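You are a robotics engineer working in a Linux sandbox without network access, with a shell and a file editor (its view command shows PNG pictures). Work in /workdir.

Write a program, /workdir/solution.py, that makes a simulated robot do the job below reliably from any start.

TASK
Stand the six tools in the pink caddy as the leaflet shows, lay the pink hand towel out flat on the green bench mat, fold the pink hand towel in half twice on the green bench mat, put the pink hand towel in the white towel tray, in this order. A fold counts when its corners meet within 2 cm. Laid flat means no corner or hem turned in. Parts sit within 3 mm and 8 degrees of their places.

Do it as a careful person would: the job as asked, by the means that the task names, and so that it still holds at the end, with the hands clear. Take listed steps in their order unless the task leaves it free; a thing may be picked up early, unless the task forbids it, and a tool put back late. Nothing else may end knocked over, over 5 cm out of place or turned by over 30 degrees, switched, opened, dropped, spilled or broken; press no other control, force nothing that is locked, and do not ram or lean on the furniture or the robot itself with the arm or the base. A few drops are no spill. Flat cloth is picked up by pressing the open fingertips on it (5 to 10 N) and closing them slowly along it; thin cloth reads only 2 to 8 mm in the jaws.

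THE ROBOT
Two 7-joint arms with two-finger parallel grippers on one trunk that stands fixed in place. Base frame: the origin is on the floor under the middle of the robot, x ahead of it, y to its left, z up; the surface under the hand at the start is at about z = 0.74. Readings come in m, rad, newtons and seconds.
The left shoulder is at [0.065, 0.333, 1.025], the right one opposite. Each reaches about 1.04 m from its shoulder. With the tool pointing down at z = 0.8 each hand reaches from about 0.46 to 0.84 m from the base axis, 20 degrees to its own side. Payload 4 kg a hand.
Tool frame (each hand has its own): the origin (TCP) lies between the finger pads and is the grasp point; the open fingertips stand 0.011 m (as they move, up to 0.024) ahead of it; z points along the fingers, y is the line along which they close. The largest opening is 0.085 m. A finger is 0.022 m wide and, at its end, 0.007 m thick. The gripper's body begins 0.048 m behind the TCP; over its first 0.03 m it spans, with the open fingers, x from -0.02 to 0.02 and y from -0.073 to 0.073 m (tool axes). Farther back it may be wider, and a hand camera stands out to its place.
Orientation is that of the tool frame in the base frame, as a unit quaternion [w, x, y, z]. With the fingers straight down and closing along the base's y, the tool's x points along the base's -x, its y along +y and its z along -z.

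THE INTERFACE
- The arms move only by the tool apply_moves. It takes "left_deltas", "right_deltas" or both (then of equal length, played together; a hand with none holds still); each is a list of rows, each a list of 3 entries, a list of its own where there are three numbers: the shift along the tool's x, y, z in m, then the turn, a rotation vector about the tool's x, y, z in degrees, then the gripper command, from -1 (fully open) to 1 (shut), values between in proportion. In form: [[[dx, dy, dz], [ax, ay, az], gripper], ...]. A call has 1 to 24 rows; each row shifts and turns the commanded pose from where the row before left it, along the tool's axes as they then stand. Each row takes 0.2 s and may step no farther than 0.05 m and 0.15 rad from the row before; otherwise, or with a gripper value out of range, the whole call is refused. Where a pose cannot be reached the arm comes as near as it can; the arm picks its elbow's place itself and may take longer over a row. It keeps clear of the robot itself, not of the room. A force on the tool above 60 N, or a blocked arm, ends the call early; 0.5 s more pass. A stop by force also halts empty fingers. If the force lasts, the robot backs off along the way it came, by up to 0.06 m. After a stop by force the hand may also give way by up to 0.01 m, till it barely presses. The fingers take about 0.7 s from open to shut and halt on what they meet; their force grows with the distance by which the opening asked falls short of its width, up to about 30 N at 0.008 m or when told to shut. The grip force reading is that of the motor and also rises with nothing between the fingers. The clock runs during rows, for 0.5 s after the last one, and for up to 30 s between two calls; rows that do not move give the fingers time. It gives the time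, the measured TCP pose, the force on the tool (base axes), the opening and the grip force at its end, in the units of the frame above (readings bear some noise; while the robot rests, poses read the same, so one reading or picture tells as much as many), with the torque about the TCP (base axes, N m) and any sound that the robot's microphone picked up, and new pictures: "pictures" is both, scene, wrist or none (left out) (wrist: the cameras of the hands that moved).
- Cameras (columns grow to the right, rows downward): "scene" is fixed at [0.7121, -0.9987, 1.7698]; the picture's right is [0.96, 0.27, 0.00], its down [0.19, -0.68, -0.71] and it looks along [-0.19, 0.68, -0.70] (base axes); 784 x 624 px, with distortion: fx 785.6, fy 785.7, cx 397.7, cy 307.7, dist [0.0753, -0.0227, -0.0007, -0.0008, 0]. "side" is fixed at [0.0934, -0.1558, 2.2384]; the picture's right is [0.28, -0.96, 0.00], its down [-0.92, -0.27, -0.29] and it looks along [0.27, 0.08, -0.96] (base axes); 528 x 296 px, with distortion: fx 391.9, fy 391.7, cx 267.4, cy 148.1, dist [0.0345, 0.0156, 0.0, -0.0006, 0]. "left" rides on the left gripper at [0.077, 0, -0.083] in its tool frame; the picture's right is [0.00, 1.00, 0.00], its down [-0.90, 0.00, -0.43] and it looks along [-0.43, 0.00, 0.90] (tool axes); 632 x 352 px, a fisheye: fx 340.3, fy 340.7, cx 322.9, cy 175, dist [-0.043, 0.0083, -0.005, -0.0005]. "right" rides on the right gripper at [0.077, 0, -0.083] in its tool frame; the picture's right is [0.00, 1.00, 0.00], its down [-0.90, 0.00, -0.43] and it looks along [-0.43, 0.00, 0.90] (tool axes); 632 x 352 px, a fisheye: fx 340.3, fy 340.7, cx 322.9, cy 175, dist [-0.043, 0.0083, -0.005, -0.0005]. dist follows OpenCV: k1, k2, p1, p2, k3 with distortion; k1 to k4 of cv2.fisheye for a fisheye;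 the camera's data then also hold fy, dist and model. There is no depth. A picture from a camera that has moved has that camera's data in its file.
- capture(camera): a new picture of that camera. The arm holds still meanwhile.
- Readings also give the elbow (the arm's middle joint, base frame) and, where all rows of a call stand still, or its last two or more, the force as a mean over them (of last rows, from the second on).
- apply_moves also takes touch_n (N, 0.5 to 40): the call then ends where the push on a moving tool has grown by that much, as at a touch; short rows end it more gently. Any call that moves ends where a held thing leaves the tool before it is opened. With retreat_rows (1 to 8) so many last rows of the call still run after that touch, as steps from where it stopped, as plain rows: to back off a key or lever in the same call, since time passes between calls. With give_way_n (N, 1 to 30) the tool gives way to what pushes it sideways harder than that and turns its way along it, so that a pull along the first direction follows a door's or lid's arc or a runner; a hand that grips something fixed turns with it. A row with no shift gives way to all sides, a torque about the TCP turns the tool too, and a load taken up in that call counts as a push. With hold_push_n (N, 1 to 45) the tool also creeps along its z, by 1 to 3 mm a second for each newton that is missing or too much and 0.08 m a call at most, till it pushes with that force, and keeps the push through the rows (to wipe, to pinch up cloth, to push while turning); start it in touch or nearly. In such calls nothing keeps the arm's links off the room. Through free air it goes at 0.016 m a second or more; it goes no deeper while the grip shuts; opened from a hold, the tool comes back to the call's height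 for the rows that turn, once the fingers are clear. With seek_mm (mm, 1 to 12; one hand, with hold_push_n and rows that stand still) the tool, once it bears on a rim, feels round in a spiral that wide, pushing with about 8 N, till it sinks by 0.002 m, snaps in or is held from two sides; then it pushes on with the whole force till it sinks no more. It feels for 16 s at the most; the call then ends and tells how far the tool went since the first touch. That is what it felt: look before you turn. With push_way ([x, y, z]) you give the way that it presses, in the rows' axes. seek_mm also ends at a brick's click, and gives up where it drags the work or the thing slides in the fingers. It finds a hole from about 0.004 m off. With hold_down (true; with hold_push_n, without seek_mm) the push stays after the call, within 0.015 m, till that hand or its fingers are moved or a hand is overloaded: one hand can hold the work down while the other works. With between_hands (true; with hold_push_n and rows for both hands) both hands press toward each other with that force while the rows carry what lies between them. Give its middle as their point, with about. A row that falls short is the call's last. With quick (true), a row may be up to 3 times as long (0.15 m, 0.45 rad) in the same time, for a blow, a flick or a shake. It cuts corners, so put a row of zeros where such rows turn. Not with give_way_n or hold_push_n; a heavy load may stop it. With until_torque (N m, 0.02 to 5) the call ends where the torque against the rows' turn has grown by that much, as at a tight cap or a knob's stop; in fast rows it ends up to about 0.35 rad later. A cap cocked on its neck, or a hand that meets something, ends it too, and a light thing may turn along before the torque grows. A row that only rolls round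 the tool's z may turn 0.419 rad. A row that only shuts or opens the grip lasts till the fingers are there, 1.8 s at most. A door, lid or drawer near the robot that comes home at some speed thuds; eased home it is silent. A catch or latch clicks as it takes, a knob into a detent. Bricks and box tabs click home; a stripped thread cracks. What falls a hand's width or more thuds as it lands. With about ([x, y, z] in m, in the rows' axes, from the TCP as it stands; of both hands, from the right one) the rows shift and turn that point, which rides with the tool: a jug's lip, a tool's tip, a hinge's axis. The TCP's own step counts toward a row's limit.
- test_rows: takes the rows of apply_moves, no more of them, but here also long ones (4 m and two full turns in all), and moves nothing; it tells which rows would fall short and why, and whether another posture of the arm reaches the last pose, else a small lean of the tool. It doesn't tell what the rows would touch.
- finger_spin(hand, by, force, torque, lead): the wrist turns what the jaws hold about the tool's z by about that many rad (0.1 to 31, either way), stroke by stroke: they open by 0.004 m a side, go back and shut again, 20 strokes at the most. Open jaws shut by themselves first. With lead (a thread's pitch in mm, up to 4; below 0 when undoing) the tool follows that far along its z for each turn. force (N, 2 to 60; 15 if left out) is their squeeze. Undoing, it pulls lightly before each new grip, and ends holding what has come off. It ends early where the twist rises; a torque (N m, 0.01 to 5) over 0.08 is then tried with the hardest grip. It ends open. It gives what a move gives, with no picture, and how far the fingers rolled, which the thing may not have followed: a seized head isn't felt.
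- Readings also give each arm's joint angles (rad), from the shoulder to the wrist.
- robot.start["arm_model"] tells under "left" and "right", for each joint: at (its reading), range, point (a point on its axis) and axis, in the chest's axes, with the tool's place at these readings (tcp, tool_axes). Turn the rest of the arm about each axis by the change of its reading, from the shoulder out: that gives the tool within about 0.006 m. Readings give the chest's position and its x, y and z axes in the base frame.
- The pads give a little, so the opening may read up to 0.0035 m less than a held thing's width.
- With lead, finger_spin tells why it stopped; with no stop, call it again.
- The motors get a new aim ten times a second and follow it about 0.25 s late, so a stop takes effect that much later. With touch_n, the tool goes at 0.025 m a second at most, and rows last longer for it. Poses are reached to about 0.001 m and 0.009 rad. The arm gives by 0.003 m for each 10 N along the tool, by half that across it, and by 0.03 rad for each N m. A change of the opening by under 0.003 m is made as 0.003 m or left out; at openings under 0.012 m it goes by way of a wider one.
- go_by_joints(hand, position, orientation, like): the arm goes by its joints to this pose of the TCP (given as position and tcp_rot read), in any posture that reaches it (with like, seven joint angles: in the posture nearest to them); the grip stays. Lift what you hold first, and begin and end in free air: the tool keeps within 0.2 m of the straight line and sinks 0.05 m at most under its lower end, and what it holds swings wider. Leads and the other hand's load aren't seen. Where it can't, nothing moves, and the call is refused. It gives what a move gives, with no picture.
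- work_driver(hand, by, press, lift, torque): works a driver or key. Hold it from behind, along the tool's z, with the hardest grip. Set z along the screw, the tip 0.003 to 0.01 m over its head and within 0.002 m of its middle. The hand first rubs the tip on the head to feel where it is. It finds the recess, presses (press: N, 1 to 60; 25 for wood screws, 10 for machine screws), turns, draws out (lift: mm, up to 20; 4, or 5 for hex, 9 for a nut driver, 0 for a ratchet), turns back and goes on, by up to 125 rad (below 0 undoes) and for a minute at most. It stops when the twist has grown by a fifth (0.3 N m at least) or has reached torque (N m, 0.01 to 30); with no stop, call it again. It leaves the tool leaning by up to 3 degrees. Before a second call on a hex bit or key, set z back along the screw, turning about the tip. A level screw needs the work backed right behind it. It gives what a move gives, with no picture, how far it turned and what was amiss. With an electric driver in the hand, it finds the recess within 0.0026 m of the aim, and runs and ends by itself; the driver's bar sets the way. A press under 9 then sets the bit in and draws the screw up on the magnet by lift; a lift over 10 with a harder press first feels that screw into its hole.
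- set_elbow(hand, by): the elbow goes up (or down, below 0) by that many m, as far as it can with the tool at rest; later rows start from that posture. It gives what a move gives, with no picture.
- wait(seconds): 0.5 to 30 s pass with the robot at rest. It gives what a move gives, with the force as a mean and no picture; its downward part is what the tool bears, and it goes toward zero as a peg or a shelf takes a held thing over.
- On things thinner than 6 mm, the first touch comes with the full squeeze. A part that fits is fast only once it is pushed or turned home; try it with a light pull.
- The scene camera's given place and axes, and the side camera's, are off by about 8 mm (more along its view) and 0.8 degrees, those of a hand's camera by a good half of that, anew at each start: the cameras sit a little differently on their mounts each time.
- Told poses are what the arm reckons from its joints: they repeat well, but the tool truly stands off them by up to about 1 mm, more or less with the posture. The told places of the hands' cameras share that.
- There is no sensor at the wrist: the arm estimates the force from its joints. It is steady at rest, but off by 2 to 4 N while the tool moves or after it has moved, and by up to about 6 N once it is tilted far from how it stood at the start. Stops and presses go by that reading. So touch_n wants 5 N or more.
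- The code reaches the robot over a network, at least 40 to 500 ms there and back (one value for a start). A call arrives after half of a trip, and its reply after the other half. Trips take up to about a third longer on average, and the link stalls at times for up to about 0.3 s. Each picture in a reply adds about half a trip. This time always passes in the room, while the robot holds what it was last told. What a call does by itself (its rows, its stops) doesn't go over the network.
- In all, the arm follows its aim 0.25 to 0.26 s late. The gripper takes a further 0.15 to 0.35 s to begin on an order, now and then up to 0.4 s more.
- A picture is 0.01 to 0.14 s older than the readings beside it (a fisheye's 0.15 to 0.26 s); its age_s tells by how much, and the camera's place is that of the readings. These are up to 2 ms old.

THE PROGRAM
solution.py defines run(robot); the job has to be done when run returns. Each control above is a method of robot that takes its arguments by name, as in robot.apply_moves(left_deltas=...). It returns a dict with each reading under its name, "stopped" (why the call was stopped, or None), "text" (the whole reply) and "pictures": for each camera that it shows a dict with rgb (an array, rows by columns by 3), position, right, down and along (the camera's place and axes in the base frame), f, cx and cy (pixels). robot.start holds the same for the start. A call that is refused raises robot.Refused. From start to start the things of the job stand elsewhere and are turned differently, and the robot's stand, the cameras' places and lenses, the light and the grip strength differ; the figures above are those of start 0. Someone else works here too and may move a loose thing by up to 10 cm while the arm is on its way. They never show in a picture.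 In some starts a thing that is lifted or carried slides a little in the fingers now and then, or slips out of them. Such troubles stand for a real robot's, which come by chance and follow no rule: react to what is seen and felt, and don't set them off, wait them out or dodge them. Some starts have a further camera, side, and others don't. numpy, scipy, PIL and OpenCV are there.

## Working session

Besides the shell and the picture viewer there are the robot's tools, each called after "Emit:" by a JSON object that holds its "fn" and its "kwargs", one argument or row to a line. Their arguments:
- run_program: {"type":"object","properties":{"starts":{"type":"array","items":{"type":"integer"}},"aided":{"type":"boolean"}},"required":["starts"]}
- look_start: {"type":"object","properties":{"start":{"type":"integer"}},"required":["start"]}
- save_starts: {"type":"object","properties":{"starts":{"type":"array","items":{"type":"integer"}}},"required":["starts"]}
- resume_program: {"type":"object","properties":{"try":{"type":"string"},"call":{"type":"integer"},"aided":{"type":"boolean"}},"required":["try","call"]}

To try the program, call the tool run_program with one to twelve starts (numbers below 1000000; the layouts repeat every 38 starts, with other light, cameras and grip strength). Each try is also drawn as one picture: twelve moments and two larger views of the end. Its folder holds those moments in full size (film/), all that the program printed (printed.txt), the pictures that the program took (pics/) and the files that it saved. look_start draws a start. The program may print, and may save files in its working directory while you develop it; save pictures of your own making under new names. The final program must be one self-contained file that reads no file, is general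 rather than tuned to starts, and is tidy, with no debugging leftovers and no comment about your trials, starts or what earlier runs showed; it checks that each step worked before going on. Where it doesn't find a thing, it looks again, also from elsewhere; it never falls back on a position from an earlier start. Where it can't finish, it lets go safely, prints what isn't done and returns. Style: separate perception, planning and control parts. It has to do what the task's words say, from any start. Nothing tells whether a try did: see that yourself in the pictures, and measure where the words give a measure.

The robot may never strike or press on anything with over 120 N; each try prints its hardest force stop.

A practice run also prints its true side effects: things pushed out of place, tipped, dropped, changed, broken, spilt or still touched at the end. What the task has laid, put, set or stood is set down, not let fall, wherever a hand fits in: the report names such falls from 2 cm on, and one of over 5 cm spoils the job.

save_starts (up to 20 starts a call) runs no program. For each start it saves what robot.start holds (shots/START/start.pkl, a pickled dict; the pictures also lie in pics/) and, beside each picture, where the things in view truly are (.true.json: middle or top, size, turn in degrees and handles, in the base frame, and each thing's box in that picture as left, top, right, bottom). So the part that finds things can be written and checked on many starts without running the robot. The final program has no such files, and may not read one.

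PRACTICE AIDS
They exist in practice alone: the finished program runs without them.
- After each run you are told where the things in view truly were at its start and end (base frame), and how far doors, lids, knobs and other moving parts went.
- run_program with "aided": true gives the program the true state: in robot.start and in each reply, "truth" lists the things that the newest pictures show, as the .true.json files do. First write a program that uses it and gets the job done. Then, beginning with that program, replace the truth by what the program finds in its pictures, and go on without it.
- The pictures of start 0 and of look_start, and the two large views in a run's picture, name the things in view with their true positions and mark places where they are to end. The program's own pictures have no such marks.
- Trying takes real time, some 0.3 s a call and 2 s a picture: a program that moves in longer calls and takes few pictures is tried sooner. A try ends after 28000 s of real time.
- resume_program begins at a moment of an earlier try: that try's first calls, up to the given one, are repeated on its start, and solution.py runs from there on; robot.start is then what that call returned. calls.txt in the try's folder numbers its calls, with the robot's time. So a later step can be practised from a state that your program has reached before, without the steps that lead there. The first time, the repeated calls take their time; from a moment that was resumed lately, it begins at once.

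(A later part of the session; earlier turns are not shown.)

```bash
cd /workdir; for s in 117 136 129; do echo == $s; grep -v "  #" runs/068_start$s/log.txt | cut -c1-220 | head -70; done
```

```text
== 117
   0.0     1 mat [ 0.625 -0.115  0.74 ] yaw 0.0 z [0. 0. 1.]
  17.7    30 find caddy [0.7074 0.1856 0.74  ] yaw 148.8 z [0. 0. 1.] TRUE [0.706, 0.183, 0.76] yaw 149.0 tilt 0 z [0.74, 0.78]
  17.7    30 find parts board [0.5238 0.2247 0.74  ] yaw -86.5 z [0. 0. 1.] TRUE [0.52, 0.221, 0.752] yaw -86.0 tilt 0 z [0.74, 0.764]
  24.5    43 find caddy [0.709  0.1807 0.74  ] yaw 148.8 z [0. 0. 1.] TRUE [0.706, 0.183, 0.76] yaw 149.0 tilt 0 z [0.74, 0.78]
  40.9    75 calibrate [ 2.   1.3 -4.7 -2.7  4.1 -1.8 -3.2  2.   3.1 12.9 -5.4 -0. ] 1057 / 1147
  54.2   103 find parts board [0.5198 0.2211 0.74  ] yaw -86.3 z [0. 0. 1.] TRUE [0.52, 0.221, 0.752] yaw -86.0 tilt 0 z [0.74, 0.764]
  54.2   105 find almond oil bottle [0.453 0.328 0.74 ] yaw -0.0 z [0. 0. 1.] TRUE [0.453, 0.327, 0.78] yaw 55.0 tilt 0 z [0.74, 0.82]
  54.2   108 find shine block [0.5267 0.1193 0.744 ] yaw -86.2 z [0. 0. 1.] TRUE [0.527, 0.119, 0.789] yaw -86.0 tilt 0 z [0.744, 0.834]
  54.2   113 find dusting brush [0.5634 0.3266 0.74  ] yaw 0.6 z [0. 0. 1.] TRUE [0.563, 0.326, 0.789] yaw 120.0 tilt 0 z [0.74, 0.839]
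  54.2   117 find glass nail file [0.5241 0.1589 0.744 ] yaw -86.2 z [0. 0. 1.] TRUE [0.524, 0.159, 0.806] yaw -86.0 tilt 0 z [0.744, 0.869]
  54.2   120 find balm stick [0.5153 0.2816 0.744 ] yaw -86.3 z [0. 0. 1.] TRUE [0.516, 0.281, 0.781] yaw -86.0 tilt 0 z [0.744, 0.818]
  54.2   123 find corrector pen [0.5181 0.2411 0.744 ] yaw -86.2 z [0. 0. 1.] TRUE [0.52, 0.241, 0.8] yaw -86.0 tilt 0 z [0.744, 0.856]
  54.2   125 plan almond oil bottle (Grip(turn=180, pitch=16, height=0.051), 210)
  67.0   144 track parts board 144 / 154 [0.1 0.2 1.8] [0.5198 0.2213 0.74  ] yaw -86.2 z [0. 0. 1.] TRUE [0.52, 0.221, 0.752] yaw -86.0 tilt 0 z [0.74, 0.764]
  67.0   144 track almond oil bottle 67 / 154 [-0.  0. -0.] [0.4529 0.328  0.74  ] yaw -0.0 z [0. 0. 1.] TRUE [0.453, 0.327, 0.78] yaw 55.0 tilt 0 z [0.74, 0.82]
  67.0   144 track shine block 91 / 94 [ 0.2 -1.6 -8.2] [0.5268 0.1177 0.744 ] yaw -86.6 z [0. 0. 1.] TRUE [0.527, 0.119, 0.789] yaw -86.0 tilt 0 z [0.744, 0.834]
  67.0   144 track dusting brush 0 / 3 [0. 0. 0.] [0.5634 0.3266 0.74  ] yaw 0.6 z [0. 0. 1.] TRUE [0.563, 0.326, 0.789] yaw 120.0 tilt 0 z [0.74, 0.839]
  67.0   144 track glass nail file 81 / 125 [ 0.   0.2 22. ] [0.5241 0.1591 0.744 ] yaw -84.9 z [0. 0. 1.] TRUE [0.524, 0.159, 0.806] yaw -86.0 tilt 0 z [0.744, 0.869]
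  67.0   144 track balm stick 50 / 91 [ 0.9 -0.4  6.5] [0.5161 0.2812 0.744 ] yaw -85.9 z [0. 0. 1.] TRUE [0.516, 0.281, 0.781] yaw -86.0 tilt 0 z [0.744, 0.818]
  67.0   144 track corrector pen 97 / 120 [ -0.5  -1.4 -10.5] [0.5176 0.2398 0.744 ] yaw -86.8 z [0. 0. 1.] TRUE [0.52, 0.241, 0.8] yaw -86.0 tilt 0 z [0.744, 0.856]
  72.5   155 track almond oil bottle 69 / 154 [-0.1  0.7 -0. ] [0.4529 0.3287 0.74  ] yaw -0.0 z [0. 0. 1.] TRUE [0.453, 0.327, 0.78] yaw 55.0 tilt 0 z [0.74, 0.82]
  86.7   185 INHAND almond oil bottle true-nominal [ 0.5  0.2 -0.1] true-fit [ 3.7  0.1 -6.4] fit tip [ 0. 11. -0.] tilt 0 yaw -4.8
  86.7   185 track caddy 84 / 111 [-0.1  0.3 -1.7] [0.7058 0.183  0.74  ] yaw 148.9 z [0. 0. 1.] TRUE [0.706, 0.183, 0.76] yaw 149.0 tilt 0 z [0.74, 0.78]
  91.6   198 INHAND almond oil bottle true-nominal [-0.4 -0.3  0.2] true-fit [ 4.  -0.4 -5.3] fit tip [ 0. 11. -0.] tilt 11 yaw -4.8
  91.6   198 track caddy 28 / 37 [ 0.  -0.5 12.1] [0.7058 0.1826 0.74  ] yaw 149.6 z [0. 0. 1.] TRUE [0.706, 0.183, 0.76] yaw 149.0 tilt 0 z [0.74, 0.78]
 114.2   255 INHAND almond oil bottle true-nominal [-0.1  0.2 -0.1] true-fit [ 4.3  0.2 -2.7] fit tip [ 0. 11. -0.] tilt 11 yaw -4.5
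 114.2   255 track caddy 22 / 39 [ 0.3  0.9 -8.2] [0.7061 0.1835 0.74  ] yaw 149.1 z [0. 0. 1.] TRUE [0.706, 0.183, 0.76] yaw 149.0 tilt 0 z [0.74, 0.78]
 117.2   263 INHAND almond oil bottle true-nominal [ 0.4  0.4 -0.5] true-fit [ 4.8  0.4 -3.1] fit tip [ 0. 11. -0.] tilt 11 yaw -4.5
 117.2   263 track caddy 25 / 37 [-0.  -0.  -0.3] [0.706  0.1835 0.74  ] yaw 149.1 z [0. 0. 1.] TRUE [0.706, 0.183, 0.76] yaw 149.0 tilt 0 z [0.74, 0.78]
 139.9   323 INHAND almond oil bottle true-nominal [0.6 0.7 0.7] true-fit [ 5.   0.6 -2.8] fit tip [ 0. 11. -0.] tilt 11 yaw -4.4
 139.9   323 track caddy 25 / 43 [ 1.  -0.1  1. ] [0.707  0.1833 0.74  ] yaw 149.2 z [0. 0. 1.] TRUE [0.706, 0.183, 0.76] yaw 149.0 tilt 0 z [0.74, 0.78]
 142.6   331 INHAND almond oil bottle true-nominal [ 0.   0.3 -0.3] true-fit [ 4.4  0.3 -3.8] fit tip [ 0. 11. -0.] tilt 11 yaw -4.4
 142.6   331 track caddy 25 / 29 [-1.3 -1.3  9.1] [0.7057 0.1821 0.74  ] yaw 149.7 z [0. 0. 1.] TRUE [0.706, 0.183, 0.76] yaw 149.0 tilt 0 z [0.74, 0.78]
 163.3   383 SETBACK the almond oil bottle does not go into its socket
 181.4   419 find caddy [0.7068 0.1822 0.74  ] yaw 149.0 z [0. 0. 1.] TRUE [0.706, 0.183, 0.76] yaw 149.0 tilt 0 z [0.74, 0.78]
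 181.4   419 find parts board [0.5206 0.2211 0.74  ] yaw -86.3 z [0. 0. 1.] TRUE [0.52, 0.221, 0.752] yaw -86.0 tilt 0 z [0.74, 0.764]
 188.2   431 find caddy [0.7053 0.1824 0.74  ] yaw 149.0 z [0. 0. 1.] TRUE [0.706, 0.183, 0.76] yaw 149.0 tilt 0 z [0.74, 0.78]
 202.4   457 find parts board [0.5199 0.2208 0.74  ] yaw -86.3 z [0. 0. 1.] TRUE [0.52, 0.221, 0.752] yaw -86.0 tilt 0 z [0.74, 0.764]
 202.4   457 find almond oil bottle None TRUE [0.389, 0.351, 0.013] yaw 92.0 tilt 90 z [-0.005, 0.031]
 202.4   458 find shine block [0.5267 0.1191 0.744 ] yaw -86.3 z [0. 0. 1.] TRUE [0.527, 0.119, 0.789] yaw -86.0 tilt 0 z [0.744, 0.834]
 202.4   460 find dusting brush [0.5634 0.3266 0.74  ] yaw 0.6 z [0. 0. 1.] TRUE [0.563, 0.326, 0.789] yaw 120.0 tilt 0 z [0.74, 0.839]
 202.4   462 find glass nail file [0.5241 0.1587 0.744 ] yaw -86.2 z [0. 0. 1.] TRUE [0.524, 0.159, 0.806] yaw -86.0 tilt 0 z [0.744, 0.869]
 202.4   463 find balm stick [0.5154 0.2814 0.744 ] yaw -86.3 z [0. 0. 1.] TRUE [0.516, 0.281, 0.781] yaw -86.0 tilt 0 z [0.744, 0.818]
 202.4   464 find corrector pen [0.5183 0.2408 0.744 ] yaw -86.3 z [0. 0. 1.] TRUE [0.52, 0.241, 0.8] yaw -86.0 tilt 0 z [0.744, 0.856]
 222.4   496 find almond oil bottle None TRUE [0.389, 0.351, 0.013] yaw 92.0 tilt 90 z [-0.005, 0.031]
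 235.1   519 find almond oil bottle None TRUE [0.389, 0.351, 0.013] yaw 92.0 tilt 90 z [-0.005, 0.031]
 247.9   542 find almond oil bottle None TRUE [0.389, 0.351, 0.013] yaw 92.0 tilt 90 z [-0.005, 0.031]
 262.2   566 find almond oil bottle None TRUE [0.389, 0.351, 0.013] yaw 92.0 tilt 90 z [-0.005, 0.031]
 275.1   590 find almond oil bottle None TRUE [0.389, 0.351, 0.013] yaw 92.0 tilt 90 z [-0.005, 0.031]
 275.1   590 SETBACK the almond oil bottle was not found
 283.4   602 find caddy [0.7067 0.1818 0.74  ] yaw 149.0 z [0. 0. 1.] TRUE [0.706, 0.183, 0.76] yaw 149.0 tilt 0 z [0.74, 0.78]
 283.4   603 find parts board [0.5206 0.2207 0.74  ] yaw -86.3 z [0. 0. 1.] TRUE [0.52, 0.221, 0.752] yaw -86.0 tilt 0 z [0.74, 0.764]
 290.2   614 find caddy [0.7057 0.1823 0.74  ] yaw 149.0 z [0. 0. 1.] TRUE [0.706, 0.183, 0.76] yaw 149.0 tilt 0 z [0.74, 0.78]
 304.4   638 find parts board [0.5202 0.2208 0.74  ] yaw -86.3 z [0. 0. 1.] TRUE [0.52, 0.221, 0.752] yaw -86.0 tilt 0 z [0.74, 0.764]
 304.4   638 find almond oil bottle None TRUE [0.389, 0.351, 0.013] yaw 92.0 tilt 90 z [-0.005, 0.031]
 304.4   639 find shine block [0.527  0.1193 0.744 ] yaw -86.2 z [0. 0. 1.] TRUE [0.527, 0.119, 0.789] yaw -86.0 tilt 0 z [0.744, 0.834]
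 304.4   642 find dusting brush [0.5632 0.3269 0.74  ] yaw 1.6 z [0. 0. 1.] TRUE [0.563, 0.326, 0.789] yaw 120.0 tilt 0 z [0.74, 0.839]
 304.4   644 find glass nail file [0.524 0.159 0.744] yaw -86.3 z [0. 0. 1.] TRUE [0.524, 0.159, 0.806] yaw -86.0 tilt 0 z [0.744, 0.869]
 304.4   645 find balm stick [0.5161 0.2816 0.744 ] yaw -86.2 z [0. 0. 1.] TRUE [0.516, 0.281, 0.781] yaw -86.0 tilt 0 z [0.744, 0.818]
 304.4   646 find corrector pen [0.5182 0.2411 0.744 ] yaw -86.2 z [0. 0. 1.] TRUE [0.52, 0.241, 0.8] yaw -86.0 tilt 0 z [0.744, 0.856]
 324.7   676 find almond oil bottle None TRUE [0.389, 0.351, 0.013] yaw 92.0 tilt 90 z [-0.005, 0.031]
 337.5   698 find almond oil bottle None TRUE [0.389, 0.351, 0.013] yaw 92.0 tilt 90 z [-0.005, 0.031]
 350.0   721 find almond oil bottle None TRUE [0.389, 0.351, 0.013] yaw 92.0 tilt 90 z [-0.005, 0.031]
 364.4   743 find almond oil bottle None TRUE [0.389, 0.351, 0.013] yaw 92.0 tilt 90 z [-0.005, 0.031]
 376.9   765 find almond oil bottle None TRUE [0.389, 0.351, 0.013] yaw 92.0 tilt 90 z [-0.005, 0.031]
 376.9   765 SETBACK the almond oil bottle was not found
 385.4   777 find caddy [0.7068 0.1819 0.74  ] yaw 149.0 z [0. 0. 1.] TRUE [0.706, 0.183, 0.76] yaw 149.0 tilt 0 z [0.74, 0.78]
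 385.4   777 find parts board [0.5206 0.2209 0.74  ] yaw -86.3 z [0. 0. 1.] TRUE [0.52, 0.221, 0.752] yaw -86.0 tilt 0 z [0.74, 0.764]
 392.4   788 find caddy [0.7056 0.1821 0.74  ] yaw 149.0 z [0. 0. 1.] TRUE [0.706, 0.183, 0.76] yaw 149.0 tilt 0 z [0.74, 0.78]
 406.5   811 find parts board [0.5201 0.2209 0.74  ] yaw -86.3 z [0. 0. 1.] TRUE [0.52, 0.221, 0.752] yaw -86.0 tilt 0 z [0.74, 0.764]
== 136
   0.0     1 mat [ 0.64 -0.07  0.74] yaw 0.0 z [0. 0. 1.]
  17.3    26 find caddy [0.6757 0.2048 0.74  ] yaw 78.4 z [0. 0. 1.] TRUE [0.675, 0.201, 0.76] yaw 79.0 tilt 0 z [0.74, 0.78]
  17.3    27 find parts board [0.5114 0.2649 0.74  ] yaw -90.4 z [0. 0. 1.] TRUE [0.508, 0.26, 0.752] yaw -90.0 tilt 0 z [0.74, 0.764]
  24.6    41 find parts board [0.5127 0.2586 0.74  ] yaw -90.4 z [0. 0. 1.] TRUE [0.508, 0.26, 0.752] yaw -90.0 tilt 0 z [0.74, 0.764]
  42.1    77 calibrate [ 3.4 -0.8 -6.2 -4.8  3.2 -5.  -0.5 -5.1  5.8 -3.5 -1.1 -0. ] 1011 / 1131
  56.0   106 find parts board [0.5079 0.2587 0.74  ] yaw -90.2 z [0. 0. 1.] TRUE [0.508, 0.26, 0.752] yaw -90.0 tilt 0 z [0.74, 0.764]
  56.0   107 find almond oil bottle [0.5661 0.3221 0.74  ] yaw -0.0 z [0. 0. 1.] TRUE [0.566, 0.322, 0.78] yaw 136.0 tilt 0 z [0.74, 0.82]
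  56.0   110 find shine block [0.4494 0.2828 0.74  ] yaw 49.5 z [0. 0. 1.] TRUE [0.45, 0.283, 0.785] yaw 49.0 tilt 0 z [0.74, 0.83]
  56.0   115 find dusting brush [0.4379 0.422  0.74  ] yaw 3.2 z [0. 0. 1.] TRUE [0.438, 0.422, 0.789] yaw 30.0 tilt 0 z [0.74, 0.839]
  56.0   118 find glass nail file [0.5077 0.1971 0.744 ] yaw -90.1 z [0. 0. 1.] TRUE [0.508, 0.198, 0.806] yaw -90.0 tilt 0 z [0.744, 0.869]
  56.0   120 find balm stick [0.5076 0.3199 0.744 ] yaw -90.1 z [0. 0. 1.] TRUE [0.508, 0.32, 0.781] yaw -90.0 tilt 0 z [0.744, 0.818]
  56.0   122 find corrector pen [0.5074 0.2797 0.744 ] yaw -90.0 z [0. 0. 1.] TRUE [0.509, 0.28, 0.8] yaw -90.0 tilt 0 z [0.744, 0.856]
  56.0   123 plan almond oil bottle (Grip(turn=180, pitch=0, height=0.051), 270)
  67.5   141 track parts board 206 / 237 [0.5 0.6 2.4] [0.5084 0.2593 0.74  ] yaw -90.1 z [0. 0. 1.] TRUE [0.508, 0.26, 0.752] yaw -90.0 tilt 0 z [0.74, 0.764]
  67.5   141 track almond oil bottle 60 / 156 [-0.2 -0.3 -0. ] [0.566  0.3218 0.74  ] yaw -0.0 z [0. 0. 1.] TRUE [0.566, 0.322, 0.78] yaw 136.0 tilt 0 z [0.74, 0.82]
  67.5   141 track shine block 80 / 82 [ 1.2 -0.2 -6. ] [0.4507 0.2826 0.74  ] yaw 49.1 z [0. 0. 1.] TRUE [0.45, 0.283, 0.785] yaw 49.0 tilt 0 z [0.74, 0.83]
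  67.5   141 track dusting brush 99 / 160 [-0.6 -0.6  3.7] [0.4373 0.4214 0.74  ] yaw 3.4 z [0. 0. 1.] TRUE [0.438, 0.422, 0.789] yaw 30.0 tilt 0 z [0.74, 0.839]
  67.5   141 track glass nail file 89 / 100 [ 0.2  0.  -2.5] [0.5079 0.1972 0.744 ] yaw -90.3 z [0. 0. 1.] TRUE [0.508, 0.198, 0.806] yaw -90.0 tilt 0 z [0.744, 0.869]
  67.5   141 track balm stick 27 / 86 [ 0.8 -0.1 -0.1] [0.5084 0.3198 0.744 ] yaw -90.1 z [0. 0. 1.] TRUE [0.508, 0.32, 0.781] yaw -90.0 tilt 0 z [0.744, 0.818]
  67.5   141 track corrector pen 79 / 121 [-1.5 -0.8  3.7] [0.5059 0.2789 0.744 ] yaw -89.8 z [0. 0. 1.] TRUE [0.509, 0.28, 0.8] yaw -90.0 tilt 0 z [0.744, 0.856]
  71.7   149 track almond oil bottle 56 / 156 [-0.4 -0.1  0. ] [0.5657 0.322  0.74  ] yaw -0.0 z [0. 0. 1.] TRUE [0.566, 0.322, 0.78] yaw 136.0 tilt 0 z [0.74, 0.82]
  83.8   180 INHAND almond oil bottle true-nominal [-0.3 -0.  -0.2] true-fit [-0.3 -0.  -3.2] fit tip [0. 0. 0.] tilt 0 yaw -14.6
  83.8   180 track caddy 315 / 354 [ 0.4  0.7 -1.1] [0.6756 0.2004 0.74  ] yaw 78.6 z [0. 0. 1.] TRUE [0.675, 0.201, 0.76] yaw 79.0 tilt 0 z [0.74, 0.78]
  87.0   191 INHAND almond oil bottle true-nominal [-0.8 -0.3 -0.9] true-fit [-0.8 -0.4 -3.9] fit tip [0. 0. 0.] tilt 0 yaw -14.6
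  87.0   191 track caddy 248 / 316 [-1.2 -0.3  1.7] [0.6743 0.2001 0.74  ] yaw 78.7 z [0. 0. 1.] TRUE [0.675, 0.201, 0.76] yaw 79.0 tilt 0 z [0.74, 0.78]
  97.2   212 track almond oil bottle 67 / 110 [ 0.7 -0.1 -0. ] [0.6565 0.1068 0.752 ] yaw 78.7 z [0. 0. 1.] TRUE [0.657, 0.107, 0.792] yaw 124.0 tilt 0 z [0.752, 0.832]
  97.2   212 plan shine block (Grip(turn=90, pitch=0, height=0.054), 270)
 101.2   220 track parts board 145 / 156 [0.2 0.8 4.2] [0.5081 0.2595 0.74  ] yaw -90.0 z [0. 0. 1.] TRUE [0.508, 0.26, 0.752] yaw -90.0 tilt 0 z [0.74, 0.764]
 101.2   220 track shine block 121 / 125 [ 0.5 -0.2 -8.4] [0.4499 0.2827 0.74  ] yaw 49.0 z [0. 0. 1.] TRUE [0.45, 0.283, 0.785] yaw 49.0 tilt 0 z [0.74, 0.83]
 101.2   220 track dusting brush 75 / 112 [1.5 1.2 5.3] [0.4395 0.4232 0.74  ] yaw 3.5 z [0. 0. 1.] TRUE [0.438, 0.422, 0.789] yaw 30.0 tilt 0 z [0.74, 0.839]
 101.2   220 track glass nail file 39 / 60 [-0.   0.   0.2] [0.5077 0.1971 0.744 ] yaw -90.1 z [0. 0. 1.] TRUE [0.508, 0.198, 0.806] yaw -90.0 tilt 0 z [0.744, 0.869]
 101.2   221 track balm stick 41 / 70 [-0.1 -0.  -5.9] [0.5075 0.3199 0.744 ] yaw -90.5 z [0. 0. 1.] TRUE [0.508, 0.32, 0.781] yaw -90.0 tilt 0 z [0.744, 0.818]
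 101.2   221 track corrector pen 106 / 121 [-0.2  0.6 -4.1] [0.5072 0.2803 0.744 ] yaw -90.2 z [0. 0. 1.] TRUE [0.509, 0.28, 0.8] yaw -90.0 tilt 0 z [0.744, 0.856]
 104.8   227 track shine block 121 / 125 [-0.4 -0.2  5.4] [0.4495 0.2825 0.74  ] yaw 49.3 z [0. 0. 1.] TRUE [0.45, 0.283, 0.785] yaw 49.0 tilt 0 z [0.74, 0.83]
 118.0   256 INHAND shine block true-nominal [-0.3  0.5  0.4] true-fit [-0.3  0.5  1.4] fit tip [0. 0. 0.] tilt 0 yaw 0.4
 118.0   256 track caddy 138 / 148 [ 1.1  0.1 -1.9] [0.6754 0.2003 0.74  ] yaw 78.6 z [0. 0. 1.] TRUE [0.675, 0.201, 0.76] yaw 79.0 tilt 0 z [0.74, 0.78]
 120.7   267 INHAND shine block true-nominal [ 0.   0.6 -3.1] true-fit [ 0.   0.6 -1.1] fit tip [0. 0. 0.] tilt 0 yaw 0.4
 120.7   267 track caddy 112 / 120 [-0.5  0.1  1.2] [0.6749 0.2004 0.74  ] yaw 78.7 z [0. 0. 1.] TRUE [0.675, 0.201, 0.76] yaw 79.0 tilt 0 z [0.74, 0.78]
 129.5   286 track shine block 85 / 98 [ 0.2 -0.6  6.2] [0.6643 0.1459 0.752 ] yaw 79.0 z [0. 0. 1.] TRUE [0.665, 0.146, 0.797] yaw -11.0 tilt 0 z [0.752, 0.842]
 129.5   286 plan dusting brush (Grip(turn=180, pitch=0, height=0.07), 300)
 134.9   298 track parts board 191 / 221 [0.8 0.3 2.8] [0.5088 0.259  0.74  ] yaw -90.0 z [0. 0. 1.] TRUE [0.508, 0.26, 0.752] yaw -90.0 tilt 0 z [0.74, 0.764]
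 134.9   298 track dusting brush 140 / 301 [ 0.8 -0.7  0.8] [0.4387 0.4213 0.74  ] yaw 3.2 z [0. 0. 1.] TRUE [0.438, 0.422, 0.789] yaw 30.0 tilt 0 z [0.74, 0.839]
 134.9   298 track glass nail file 77 / 90 [0.9 0.4 5.6] [0.5087 0.1975 0.744 ] yaw -89.8 z [0. 0. 1.] TRUE [0.508, 0.198, 0.806] yaw -90.0 tilt 0 z [0.744, 0.869]
 134.9   298 track balm stick 53 / 91 [ 1.4 -1.3 -2.2] [0.509  0.3186 0.744 ] yaw -90.2 z [0. 0. 1.] TRUE [0.508, 0.32, 0.781] yaw -90.0 tilt 0 z [0.744, 0.818]
 134.9   298 track corrector pen 88 / 111 [ 0.3 -3.3  9.3] [0.5077 0.2764 0.744 ] yaw -89.4 z [0. 0. 1.] TRUE [0.509, 0.28, 0.8] yaw -90.0 tilt 0 z [0.744, 0.856]
 138.8   305 track dusting brush 139 / 303 [-1.1 -0.4  8.1] [0.4376 0.4209 0.74  ] yaw 3.7 z [0. 0. 1.] TRUE [0.438, 0.422, 0.789] yaw 30.0 tilt 0 z [0.74, 0.839]
 152.3   333 INHAND dusting brush true-nominal [-0.4  1.8  0.3] true-fit [-0.4  1.8 -1.7] fit tip [0. 0. 0.] tilt 2 yaw 24.4
 152.3   333 track caddy 212 / 253 [ 0.6 -0.3  0.9] [0.6756 0.2001 0.74  ] yaw 78.7 z [0. 0. 1.] TRUE [0.675, 0.201, 0.76] yaw 79.0 tilt 0 z [0.74, 0.78]
 155.7   344 INHAND dusting brush true-nominal [-0.5  2.1 -0.2] true-fit [-0.5  2.1 -1.2] fit tip [0. 0. 0.] tilt 3 yaw 24.4
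 155.7   344 track caddy 130 / 207 [-1.  -0.2 -1.7] [0.6746 0.1999 0.74  ] yaw 78.6 z [0. 0. 1.] TRUE [0.675, 0.201, 0.76] yaw 79.0 tilt 0 z [0.74, 0.78]
 196.2   444 INHAND dusting brush true-nominal [-8.2  2.9  9.4] true-fit [-0.1  5.6 -0.1] fit tip [ 0. 20.  0.] tilt 13 yaw 22.5
 196.2   444 track caddy 211 / 257 [ 1.1 -0.2  2.3] [0.6757 0.1997 0.74  ] yaw 78.8 z [0. 0. 1.] TRUE [0.675, 0.201, 0.76] yaw 79.0 tilt 0 z [0.74, 0.78]
 202.0   461 INHAND dusting brush true-nominal [-11.4   2.5   7.3] true-fit [-39.6  -7.2  25.4] fit tip [ -0. -20.   0.] tilt 12 yaw 23.0
 202.0   461 track caddy 140 / 162 [-1.2 -0.1 -0.1] [0.6746 0.1995 0.74  ] yaw 78.8 z [0. 0. 1.] TRUE [0.675, 0.201, 0.76] yaw 79.0 tilt 0 z [0.74, 0.78]
 213.5   486 track dusting brush 9 / 203 [ 0.  -0.3 -0.1] [0.678  0.2164 0.752 ] yaw 78.8 z [0. 0. 1.] TRUE [0.867, 0.301, 0.752] yaw 163.0 tilt 87 z [0.73, 0.773]
 213.5   486 SETBACK the dusting brush does not stand in its socket
 216.9   494 find caddy [0.6762 0.1997 0.74  ] yaw 78.7 z [0. 0. 1.] TRUE [0.675, 0.201, 0.76] yaw 79.0 tilt 0 z [0.74, 0.78]
 216.9   495 find parts board [0.5088 0.2591 0.74  ] yaw -90.1 z [0. 0. 1.] TRUE [0.508, 0.26, 0.752] yaw -90.0 tilt 0 z [0.74, 0.764]
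 237.3   530 find parts board [0.5081 0.2587 0.74  ] yaw -90.2 z [0. 0. 1.] TRUE [0.508, 0.26, 0.752] yaw -90.0 tilt 0 z [0.74, 0.764]
 237.3   531 find dusting brush [0.8809 0.3482 0.7504] yaw 161.7 z [-0.313 -0.95   0.   ] TRUE [0.867, 0.301, 0.752] yaw 163.0 tilt 87 z [0.73, 0.773]
 237.3   532 find glass nail file [0.508 0.197 0.744] yaw -90.4 z [0. 0. 1.] TRUE [0.508, 0.198, 0.806] yaw -90.0 tilt 0 z [0.744, 0.869]
 237.3   533 find balm stick [0.5078 0.3196 0.744 ] yaw -90.2 z [0. 0. 1.] TRUE [0.508, 0.32, 0.781] yaw -90.0 tilt 0 z [0.744, 0.818]
 237.3   535 find corrector pen [0.5072 0.2795 0.744 ] yaw -90.3 z [0. 0. 1.] TRUE [0.509, 0.28, 0.8] yaw -90.0 tilt 0 z [0.744, 0.856]
 237.3   535 plan dusting brush None
 237.3   535 plan dusting brush None
 237.3   535 relay dusting brush None
 237.3   535 SETBACK the dusting brush cannot be gripped where it is
 244.9   547 find caddy [0.6766 0.1995 0.74  ] yaw 78.6 z [0. 0. 1.] TRUE [0.675, 0.201, 0.76] yaw 79.0 tilt 0 z [0.74, 0.78]
 244.9   548 find parts board [0.5095 0.259  0.74  ] yaw -90.1 z [0. 0. 1.] TRUE [0.508, 0.26, 0.752] yaw -90.0 tilt 0 z [0.74, 0.764]
 265.4   584 find parts board [0.508  0.2585 0.74  ] yaw -90.1 z [0. 0. 1.] TRUE [0.508, 0.26, 0.752] yaw -90.0 tilt 0 z [0.74, 0.764]
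== 129
   0.0     1 mat [ 0.69 -0.06  0.74] yaw 0.0 z [0. 0. 1.]
  18.3    29 find caddy [0.7052 0.3473 0.74  ] yaw -82.0 z [0. 0. 1.] TRUE [0.702, 0.353, 0.76] yaw -82.0 tilt 0 z [0.74, 0.78]
  18.3    29 find parts board [0.5757 0.305  0.74  ] yaw -80.1 z [0. 0. 1.] TRUE [0.571, 0.312, 0.752] yaw -80.0 tilt 0 z [0.74, 0.764]
  26.1    44 find parts board [0.5635 0.3064 0.74  ] yaw -79.8 z [0. 0. 1.] TRUE [0.571, 0.312, 0.752] yaw -80.0 tilt 0 z [0.74, 0.764]
  44.6    81 calibrate [ -1.1   0.7  -1.8  -8.2 -14.   -1.1  -3.7   6.3  -3.2  -1.6 -11.9   0. ] 1027 / 1106
  59.8   112 find parts board [0.5703 0.3118 0.74  ] yaw -80.1 z [0. 0. 1.] TRUE [0.571, 0.312, 0.752] yaw -80.0 tilt 0 z [0.74, 0.764]
  59.8   113 find almond oil bottle [0.6141 0.1488 0.74  ] yaw 0.0 z [0. 0. 1.] TRUE [0.614, 0.15, 0.78] yaw 170.0 tilt 0 z [0.74, 0.82]
  59.8   116 find shine block [0.5885 0.2111 0.744 ] yaw -80.0 z [0. 0. 1.] TRUE [0.589, 0.211, 0.789] yaw -80.0 tilt 0 z [0.744, 0.834]
  59.8   120 find dusting brush [0.5242 0.2838 0.74  ] yaw 38.3 z [0. 0. 1.] TRUE [0.525, 0.283, 0.789] yaw 67.0 tilt 0 z [0.74, 0.839]
  59.8   123 find glass nail file [0.5816 0.2507 0.744 ] yaw -80.2 z [0. 0. 1.] TRUE [0.582, 0.251, 0.806] yaw -80.0 tilt 0 z [0.744, 0.869]
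  59.8   124 find balm stick [0.5594 0.3713 0.744 ] yaw -80.1 z [0. 0. 1.] TRUE [0.561, 0.371, 0.781] yaw -80.0 tilt 0 z [0.744, 0.818]
  59.8   125 find corrector pen [0.5661 0.3315 0.744 ] yaw -80.0 z [0. 0. 1.] TRUE [0.569, 0.332, 0.8] yaw -80.0 tilt 0 z [0.744, 0.856]
  59.8   126 plan almond oil bottle (Grip(turn=90, pitch=0, height=0.051), 90)
  74.9   149 track parts board 142 / 148 [0.3 0.5 1.8] [0.5706 0.3122 0.74  ] yaw -80.0 z [0. 0. 1.] TRUE [0.571, 0.312, 0.752] yaw -80.0 tilt 0 z [0.74, 0.764]
  74.9   149 track almond oil bottle 65 / 154 [-0.2  1.2  0. ] [0.6139 0.15   0.74  ] yaw 0.0 z [0. 0. 1.] TRUE [0.614, 0.15, 0.78] yaw 170.0 tilt 0 z [0.74, 0.82]
  74.9   149 track shine block 100 / 106 [-0.1  0.8  4.4] [0.5884 0.2119 0.744 ] yaw -79.8 z [0. 0. 1.] TRUE [0.589, 0.211, 0.789] yaw -80.0 tilt 0 z [0.744, 0.834]
  74.9   149 track dusting brush 104 / 181 [-1.   0.2  0.5] [0.5233 0.284  0.74  ] yaw 38.3 z [0. 0. 1.] TRUE [0.525, 0.283, 0.789] yaw 67.0 tilt 0 z [0.74, 0.839]
  74.9   150 track glass nail file 64 / 74 [ 0.1 -0.2  0. ] [0.5817 0.2504 0.744 ] yaw -80.2 z [0. 0. 1.] TRUE [0.582, 0.251, 0.806] yaw -80.0 tilt 0 z [0.744, 0.869]
  74.9   150 track balm stick 0 / 0 [0. 0. 0.] [0.5594 0.3713 0.744 ] yaw -80.1 z [0. 0. 1.] TRUE [0.561, 0.371, 0.781] yaw -80.0 tilt 0 z [0.744, 0.818]
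  74.9   150 track corrector pen 63 / 88 [-0.4  2.7 -6.7] [0.5657 0.3342 0.744 ] yaw -80.4 z [0. 0. 1.] TRUE [0.569, 0.332, 0.8] yaw -80.0 tilt 0 z [0.744, 0.856]
  79.8   159 track almond oil bottle 50 / 154 [-0.2  0.2 -0. ] [0.6137 0.1502 0.74  ] yaw 0.0 z [0. 0. 1.] TRUE [0.614, 0.15, 0.78] yaw 170.0 tilt 0 z [0.74, 0.82]
  93.2   191 INHAND almond oil bottle true-nominal [ 0.5 -1.7 -1.8] true-fit [ 0.5 -1.7 -8.8] fit tip [0. 0. 0.] tilt 0 yaw -11.7
  93.2   191 track caddy 172 / 176 [ 0.5 -1.   2.6] [0.7019 0.3526 0.74  ] yaw -82.0 z [0. 0. 1.] TRUE [0.702, 0.353, 0.76] yaw -82.0 tilt 0 z [0.74, 0.78]
  96.8   201 INHAND almond oil bottle true-nominal [ 0.1 -0.8 -2.9] true-fit [ 0.1 -0.8 -8.9] fit tip [0. 0. 0.] tilt 0 yaw -11.7
  96.8   201 track caddy 126 / 139 [-0.5  0.8 -1. ] [0.7015 0.3534 0.74  ] yaw -82.1 z [0. 0. 1.] TRUE [0.702, 0.353, 0.76] yaw -82.0 tilt 0 z [0.74, 0.78]
 109.8   229 track almond oil bottle 70 / 110 [ 0.3  0.6 -0. ] [0.6886 0.448  0.752 ] yaw -82.1 z [0. 0. 1.] TRUE [0.689, 0.447, 0.792] yaw 176.0 tilt 0 z [0.752, 0.832]
 109.8   229 plan shine block (Grip(turn=180, pitch=0, height=0.054), 0)
 113.0   235 track parts board 164 / 166 [ 0.4 -0.1  2. ] [0.5707 0.3116 0.74  ] yaw -80.0 z [0. 0. 1.] TRUE [0.571, 0.312, 0.752] yaw -80.0 tilt 0 z [0.74, 0.764]
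 113.0   235 track shine block 103 / 106 [-0.1  0.8  3.4] [0.5884 0.2119 0.744 ] yaw -79.8 z [0. 0. 1.] TRUE [0.589, 0.211, 0.789] yaw -80.0 tilt 0 z [0.744, 0.834]
 113.0   235 track dusting brush 117 / 236 [ -1.8   0.4 -12.1] [0.5224 0.2841 0.74  ] yaw 37.6 z [0. 0. 1.] TRUE [0.525, 0.283, 0.789] yaw 67.0 tilt 0 z [0.74, 0.839]
 113.0   236 track glass nail file 59 / 98 [ 0.2 -0.4  0.9] [0.5818 0.2503 0.744 ] yaw -80.1 z [0. 0. 1.] TRUE [0.582, 0.251, 0.806] yaw -80.0 tilt 0 z [0.744, 0.869]
 113.0   236 track balm stick 0 / 0 [0. 0. 0.] [0.5594 0.3713 0.744 ] yaw -80.1 z [0. 0. 1.] TRUE [0.561, 0.371, 0.781] yaw -80.0 tilt 0 z [0.744, 0.818]
 113.0   236 track corrector pen 81 / 125 [-0.3  2.2 -6.3] [0.5658 0.3338 0.744 ] yaw -80.3 z [0. 0. 1.] TRUE [0.569, 0.332, 0.8] yaw -80.0 tilt 0 z [0.744, 0.856]
 117.6   243 track shine block 100 / 106 [-0.1  0.1 -0. ] [0.5884 0.212  0.744 ] yaw -79.8 z [0. 0. 1.] TRUE [0.589, 0.211, 0.789] yaw -80.0 tilt 0 z [0.744, 0.834]
 131.0   272 INHAND shine block true-nominal [ 0.3 -1.2  0.4] true-fit [ 0.3 -1.2 -0.6] fit tip [0. 0. 0.] tilt 0 yaw 0.1
 131.0   272 track caddy 167 / 177 [0.3 0.1 4.5] [0.7017 0.3535 0.74  ] yaw -81.8 z [0. 0. 1.] TRUE [0.702, 0.353, 0.76] yaw -82.0 tilt 0 z [0.74, 0.78]
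 134.0   281 INHAND shine block true-nominal [-0.1 -0.8 -0.1] true-fit [-0.1 -0.8 -1.1] fit tip [0. 0. 0.] tilt 0 yaw 0.6
 134.0   281 track caddy 117 / 128 [-0.3  0.3 -5.3] [0.7014 0.3537 0.74  ] yaw -82.1 z [0. 0. 1.] TRUE [0.702, 0.353, 0.76] yaw -82.0 tilt 0 z [0.74, 0.78]
 145.0   304 track shine block 90 / 98 [-0.4 -0.1 -0.1] [0.6935 0.4081 0.752 ] yaw -82.1 z [0. 0. 1.] TRUE [0.694, 0.408, 0.797] yaw -82.0 tilt 0 z [0.752, 0.842]
 145.0   304 plan dusting brush (Grip(turn=150, pitch=0, height=0.07), 120)
 152.3   317 track parts board 225 / 241 [ 0.4 -0.   4.1] [0.5707 0.3117 0.74  ] yaw -79.9 z [0. 0. 1.] TRUE [0.571, 0.312, 0.752] yaw -80.0 tilt 0 z [0.74, 0.764]
 152.3   317 track dusting brush 88 / 199 [  0.4  -0.7 -13. ] [0.5247 0.283  0.74  ] yaw 37.6 z [0. 0. 1.] TRUE [0.525, 0.283, 0.789] yaw 67.0 tilt 0 z [0.74, 0.839]
 152.3   317 track glass nail file 90 / 124 [-0.3 -0.1 11.9] [0.5813 0.2506 0.744 ] yaw -79.5 z [0. 0. 1.] TRUE [0.582, 0.251, 0.806] yaw -80.0 tilt 0 z [0.744, 0.869]
 152.3   318 track balm stick 60 / 90 [ 0.6  0.2 -6. ] [0.56   0.3715 0.744 ] yaw -80.4 z [0. 0. 1.] TRUE [0.561, 0.371, 0.781] yaw -80.0 tilt 0 z [0.744, 0.818]
 152.3   318 track corrector pen 97 / 119 [-0.   0.9  0.9] [0.5661 0.3325 0.744 ] yaw -79.9 z [0. 0. 1.] TRUE [0.569, 0.332, 0.8] yaw -80.0 tilt 0 z [0.744, 0.856]
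 157.3   327 track dusting brush 81 / 201 [-0.5  0.4  8.3] [0.5241 0.2835 0.74  ] yaw 38.0 z [0. 0. 1.] TRUE [0.525, 0.283, 0.789] yaw 67.0 tilt 0 z [0.74, 0.839]
 170.4   355 INHAND dusting brush true-nominal [ 0.2 -0.3  1.7] true-fit [ 0.2 -0.3 -0.3] fit tip [0. 0. 0.] tilt 0 yaw 28.2
 170.4   356 track caddy 239 / 250 [0.1 0.2 3.3] [0.7015 0.3539 0.74  ] yaw -81.9 z [0. 0. 1.] TRUE [0.702, 0.353, 0.76] yaw -82.0 tilt 0 z [0.74, 0.78]
 174.2   365 INHAND dusting brush true-nominal [0.2 0.6 0.9] true-fit [ 0.2  0.6 -1.1] fit tip [0. 0. 0.] tilt 0 yaw 28.2
 174.2   365 track caddy 185 / 211 [-0.5 -0.6 -0.8] [0.7011 0.3533 0.74  ] yaw -82.0 z [0. 0. 1.] TRUE [0.702, 0.353, 0.76] yaw -82.0 tilt 0 z [0.74, 0.78]
 215.7   468 INHAND dusting brush true-nominal [-2.9 -0.8  0.9] true-fit [ 0.7 -0.3 -2.3] fit tip [3. 6. 0.] tilt 5 yaw 29.7
 215.7   468 track caddy 244 / 250 [ 0.7  0.6 -2.2] [0.7018 0.3539 0.74  ] yaw -82.1 z [0. 0. 1.] TRUE [0.702, 0.353, 0.76] yaw -82.0 tilt 0 z [0.74, 0.78]
 221.6   482 INHAND dusting brush true-nominal [-3.3  0.1  0.2] true-fit [-2.8  0.2 -3.7] fit tip [0. 0. 0.] tilt 2 yaw 29.9
 221.6   482 track caddy 181 / 198 [-0.5 -0.4 -0.6] [0.7013 0.3535 0.74  ] yaw -82.1 z [0. 0. 1.] TRUE [0.702, 0.353, 0.76] yaw -82.0 tilt 0 z [0.74, 0.78]
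 265.4   581 track dusting brush 48 / 175 [ 1.5  0.7 -2.5] [0.7051 0.3368 0.752 ] yaw -82.3 z [0. 0. 1.] TRUE [0.654, 0.323, 0.778] yaw 80.0 tilt 50 z [0.732, 0.824]
 265.4   581 plan glass nail file (Grip(turn=0, pitch=0, height=0.07), 0)
 272.6   593 track parts board 148 / 159 [-0.1  0.1  4.4] [0.5702 0.3119 0.74  ] yaw -79.8 z [0. 0. 1.] TRUE [0.571, 0.312, 0.752] yaw -80.0 tilt 0 z [0.74, 0.764]
 272.6   593 track glass nail file 111 / 138 [-0.   0.1  6.3] [0.5816 0.2508 0.744 ] yaw -79.8 z [0. 0. 1.] TRUE [0.582, 0.251, 0.806] yaw -80.0 tilt 0 z [0.744, 0.869]
 272.6   593 track balm stick 0 / 0 [0. 0. 0.] [0.5594 0.3713 0.744 ] yaw -80.1 z [0. 0. 1.] TRUE [0.561, 0.371, 0.781] yaw -80.0 tilt 0 z [0.744, 0.818]
 272.6   593 track corrector pen 24 / 27 [ 0.5  0.4 -1.1] [0.5666 0.332  0.744 ] yaw -80.0 z [0. 0. 1.] TRUE [0.569, 0.332, 0.8] yaw -80.0 tilt 0 z [0.744, 0.856]
 276.8   601 track glass nail file 114 / 138 [-0.1  0.4  6.5] [0.5814 0.2511 0.744 ] yaw -79.4 z [0. 0. 1.] TRUE [0.582, 0.251, 0.806] yaw -80.0 tilt 0 z [0.744, 0.869]
 295.8   644 INHAND glass nail file true-nominal [-0.2 -0.   0.8] true-fit None fit tip None tilt 1 yaw 0.3
 295.8   644 track caddy 97 / 109 [ 0.  -0.3  1.3] [0.7013 0.3531 0.74  ] yaw -82.1 z [0. 0. 1.] TRUE [0.702, 0.353, 0.76] yaw -82.0 tilt 0 z [0.74, 0.78]
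 299.0   653 INHAND glass nail file true-nominal [-0.8 -0.2 -0.8] true-fit None fit tip None tilt 0 yaw 0.3
 299.0   653 track caddy 53 / 62 [ 0.  0. -4.] [0.7013 0.3531 0.74  ] yaw -82.3 z [0. 0. 1.] TRUE [0.702, 0.353, 0.76] yaw -82.0 tilt 0 z [0.74, 0.78]
 309.5   675 track glass nail file 62 / 113 [ -1.8   1.9 -24.7] [0.6972 0.3723 0.752 ] yaw -83.7 z [0. 0. 1.] TRUE [0.699, 0.371, 0.815] yaw -82.0 tilt 1 z [0.752, 0.877]
 309.5   675 plan balm stick (Grip(turn=0, pitch=0, height=0.043), 0)
 313.1   681 track parts board 236 / 241 [-0.7  0.6 -0.1] [0.5696 0.3124 0.74  ] yaw -80.1 z [0. 0. 1.] TRUE [0.571, 0.312, 0.752] yaw -80.0 tilt 0 z [0.74, 0.764]
 313.1   681 track balm stick 49 / 90 [0.1 0.1 0.9] [0.5595 0.3715 0.744 ] yaw -80.0 z [0. 0. 1.] TRUE [0.56, 0.371, 0.781] yaw -80.0 tilt 0 z [0.744, 0.818]
 313.1   681 track corrector pen 83 / 121 [-0.3  0.2 -0.2] [0.5659 0.3317 0.744 ] yaw -80.0 z [0. 0. 1.] TRUE [0.569, 0.332, 0.8] yaw -80.0 tilt 0 z [0.744, 0.856]
```

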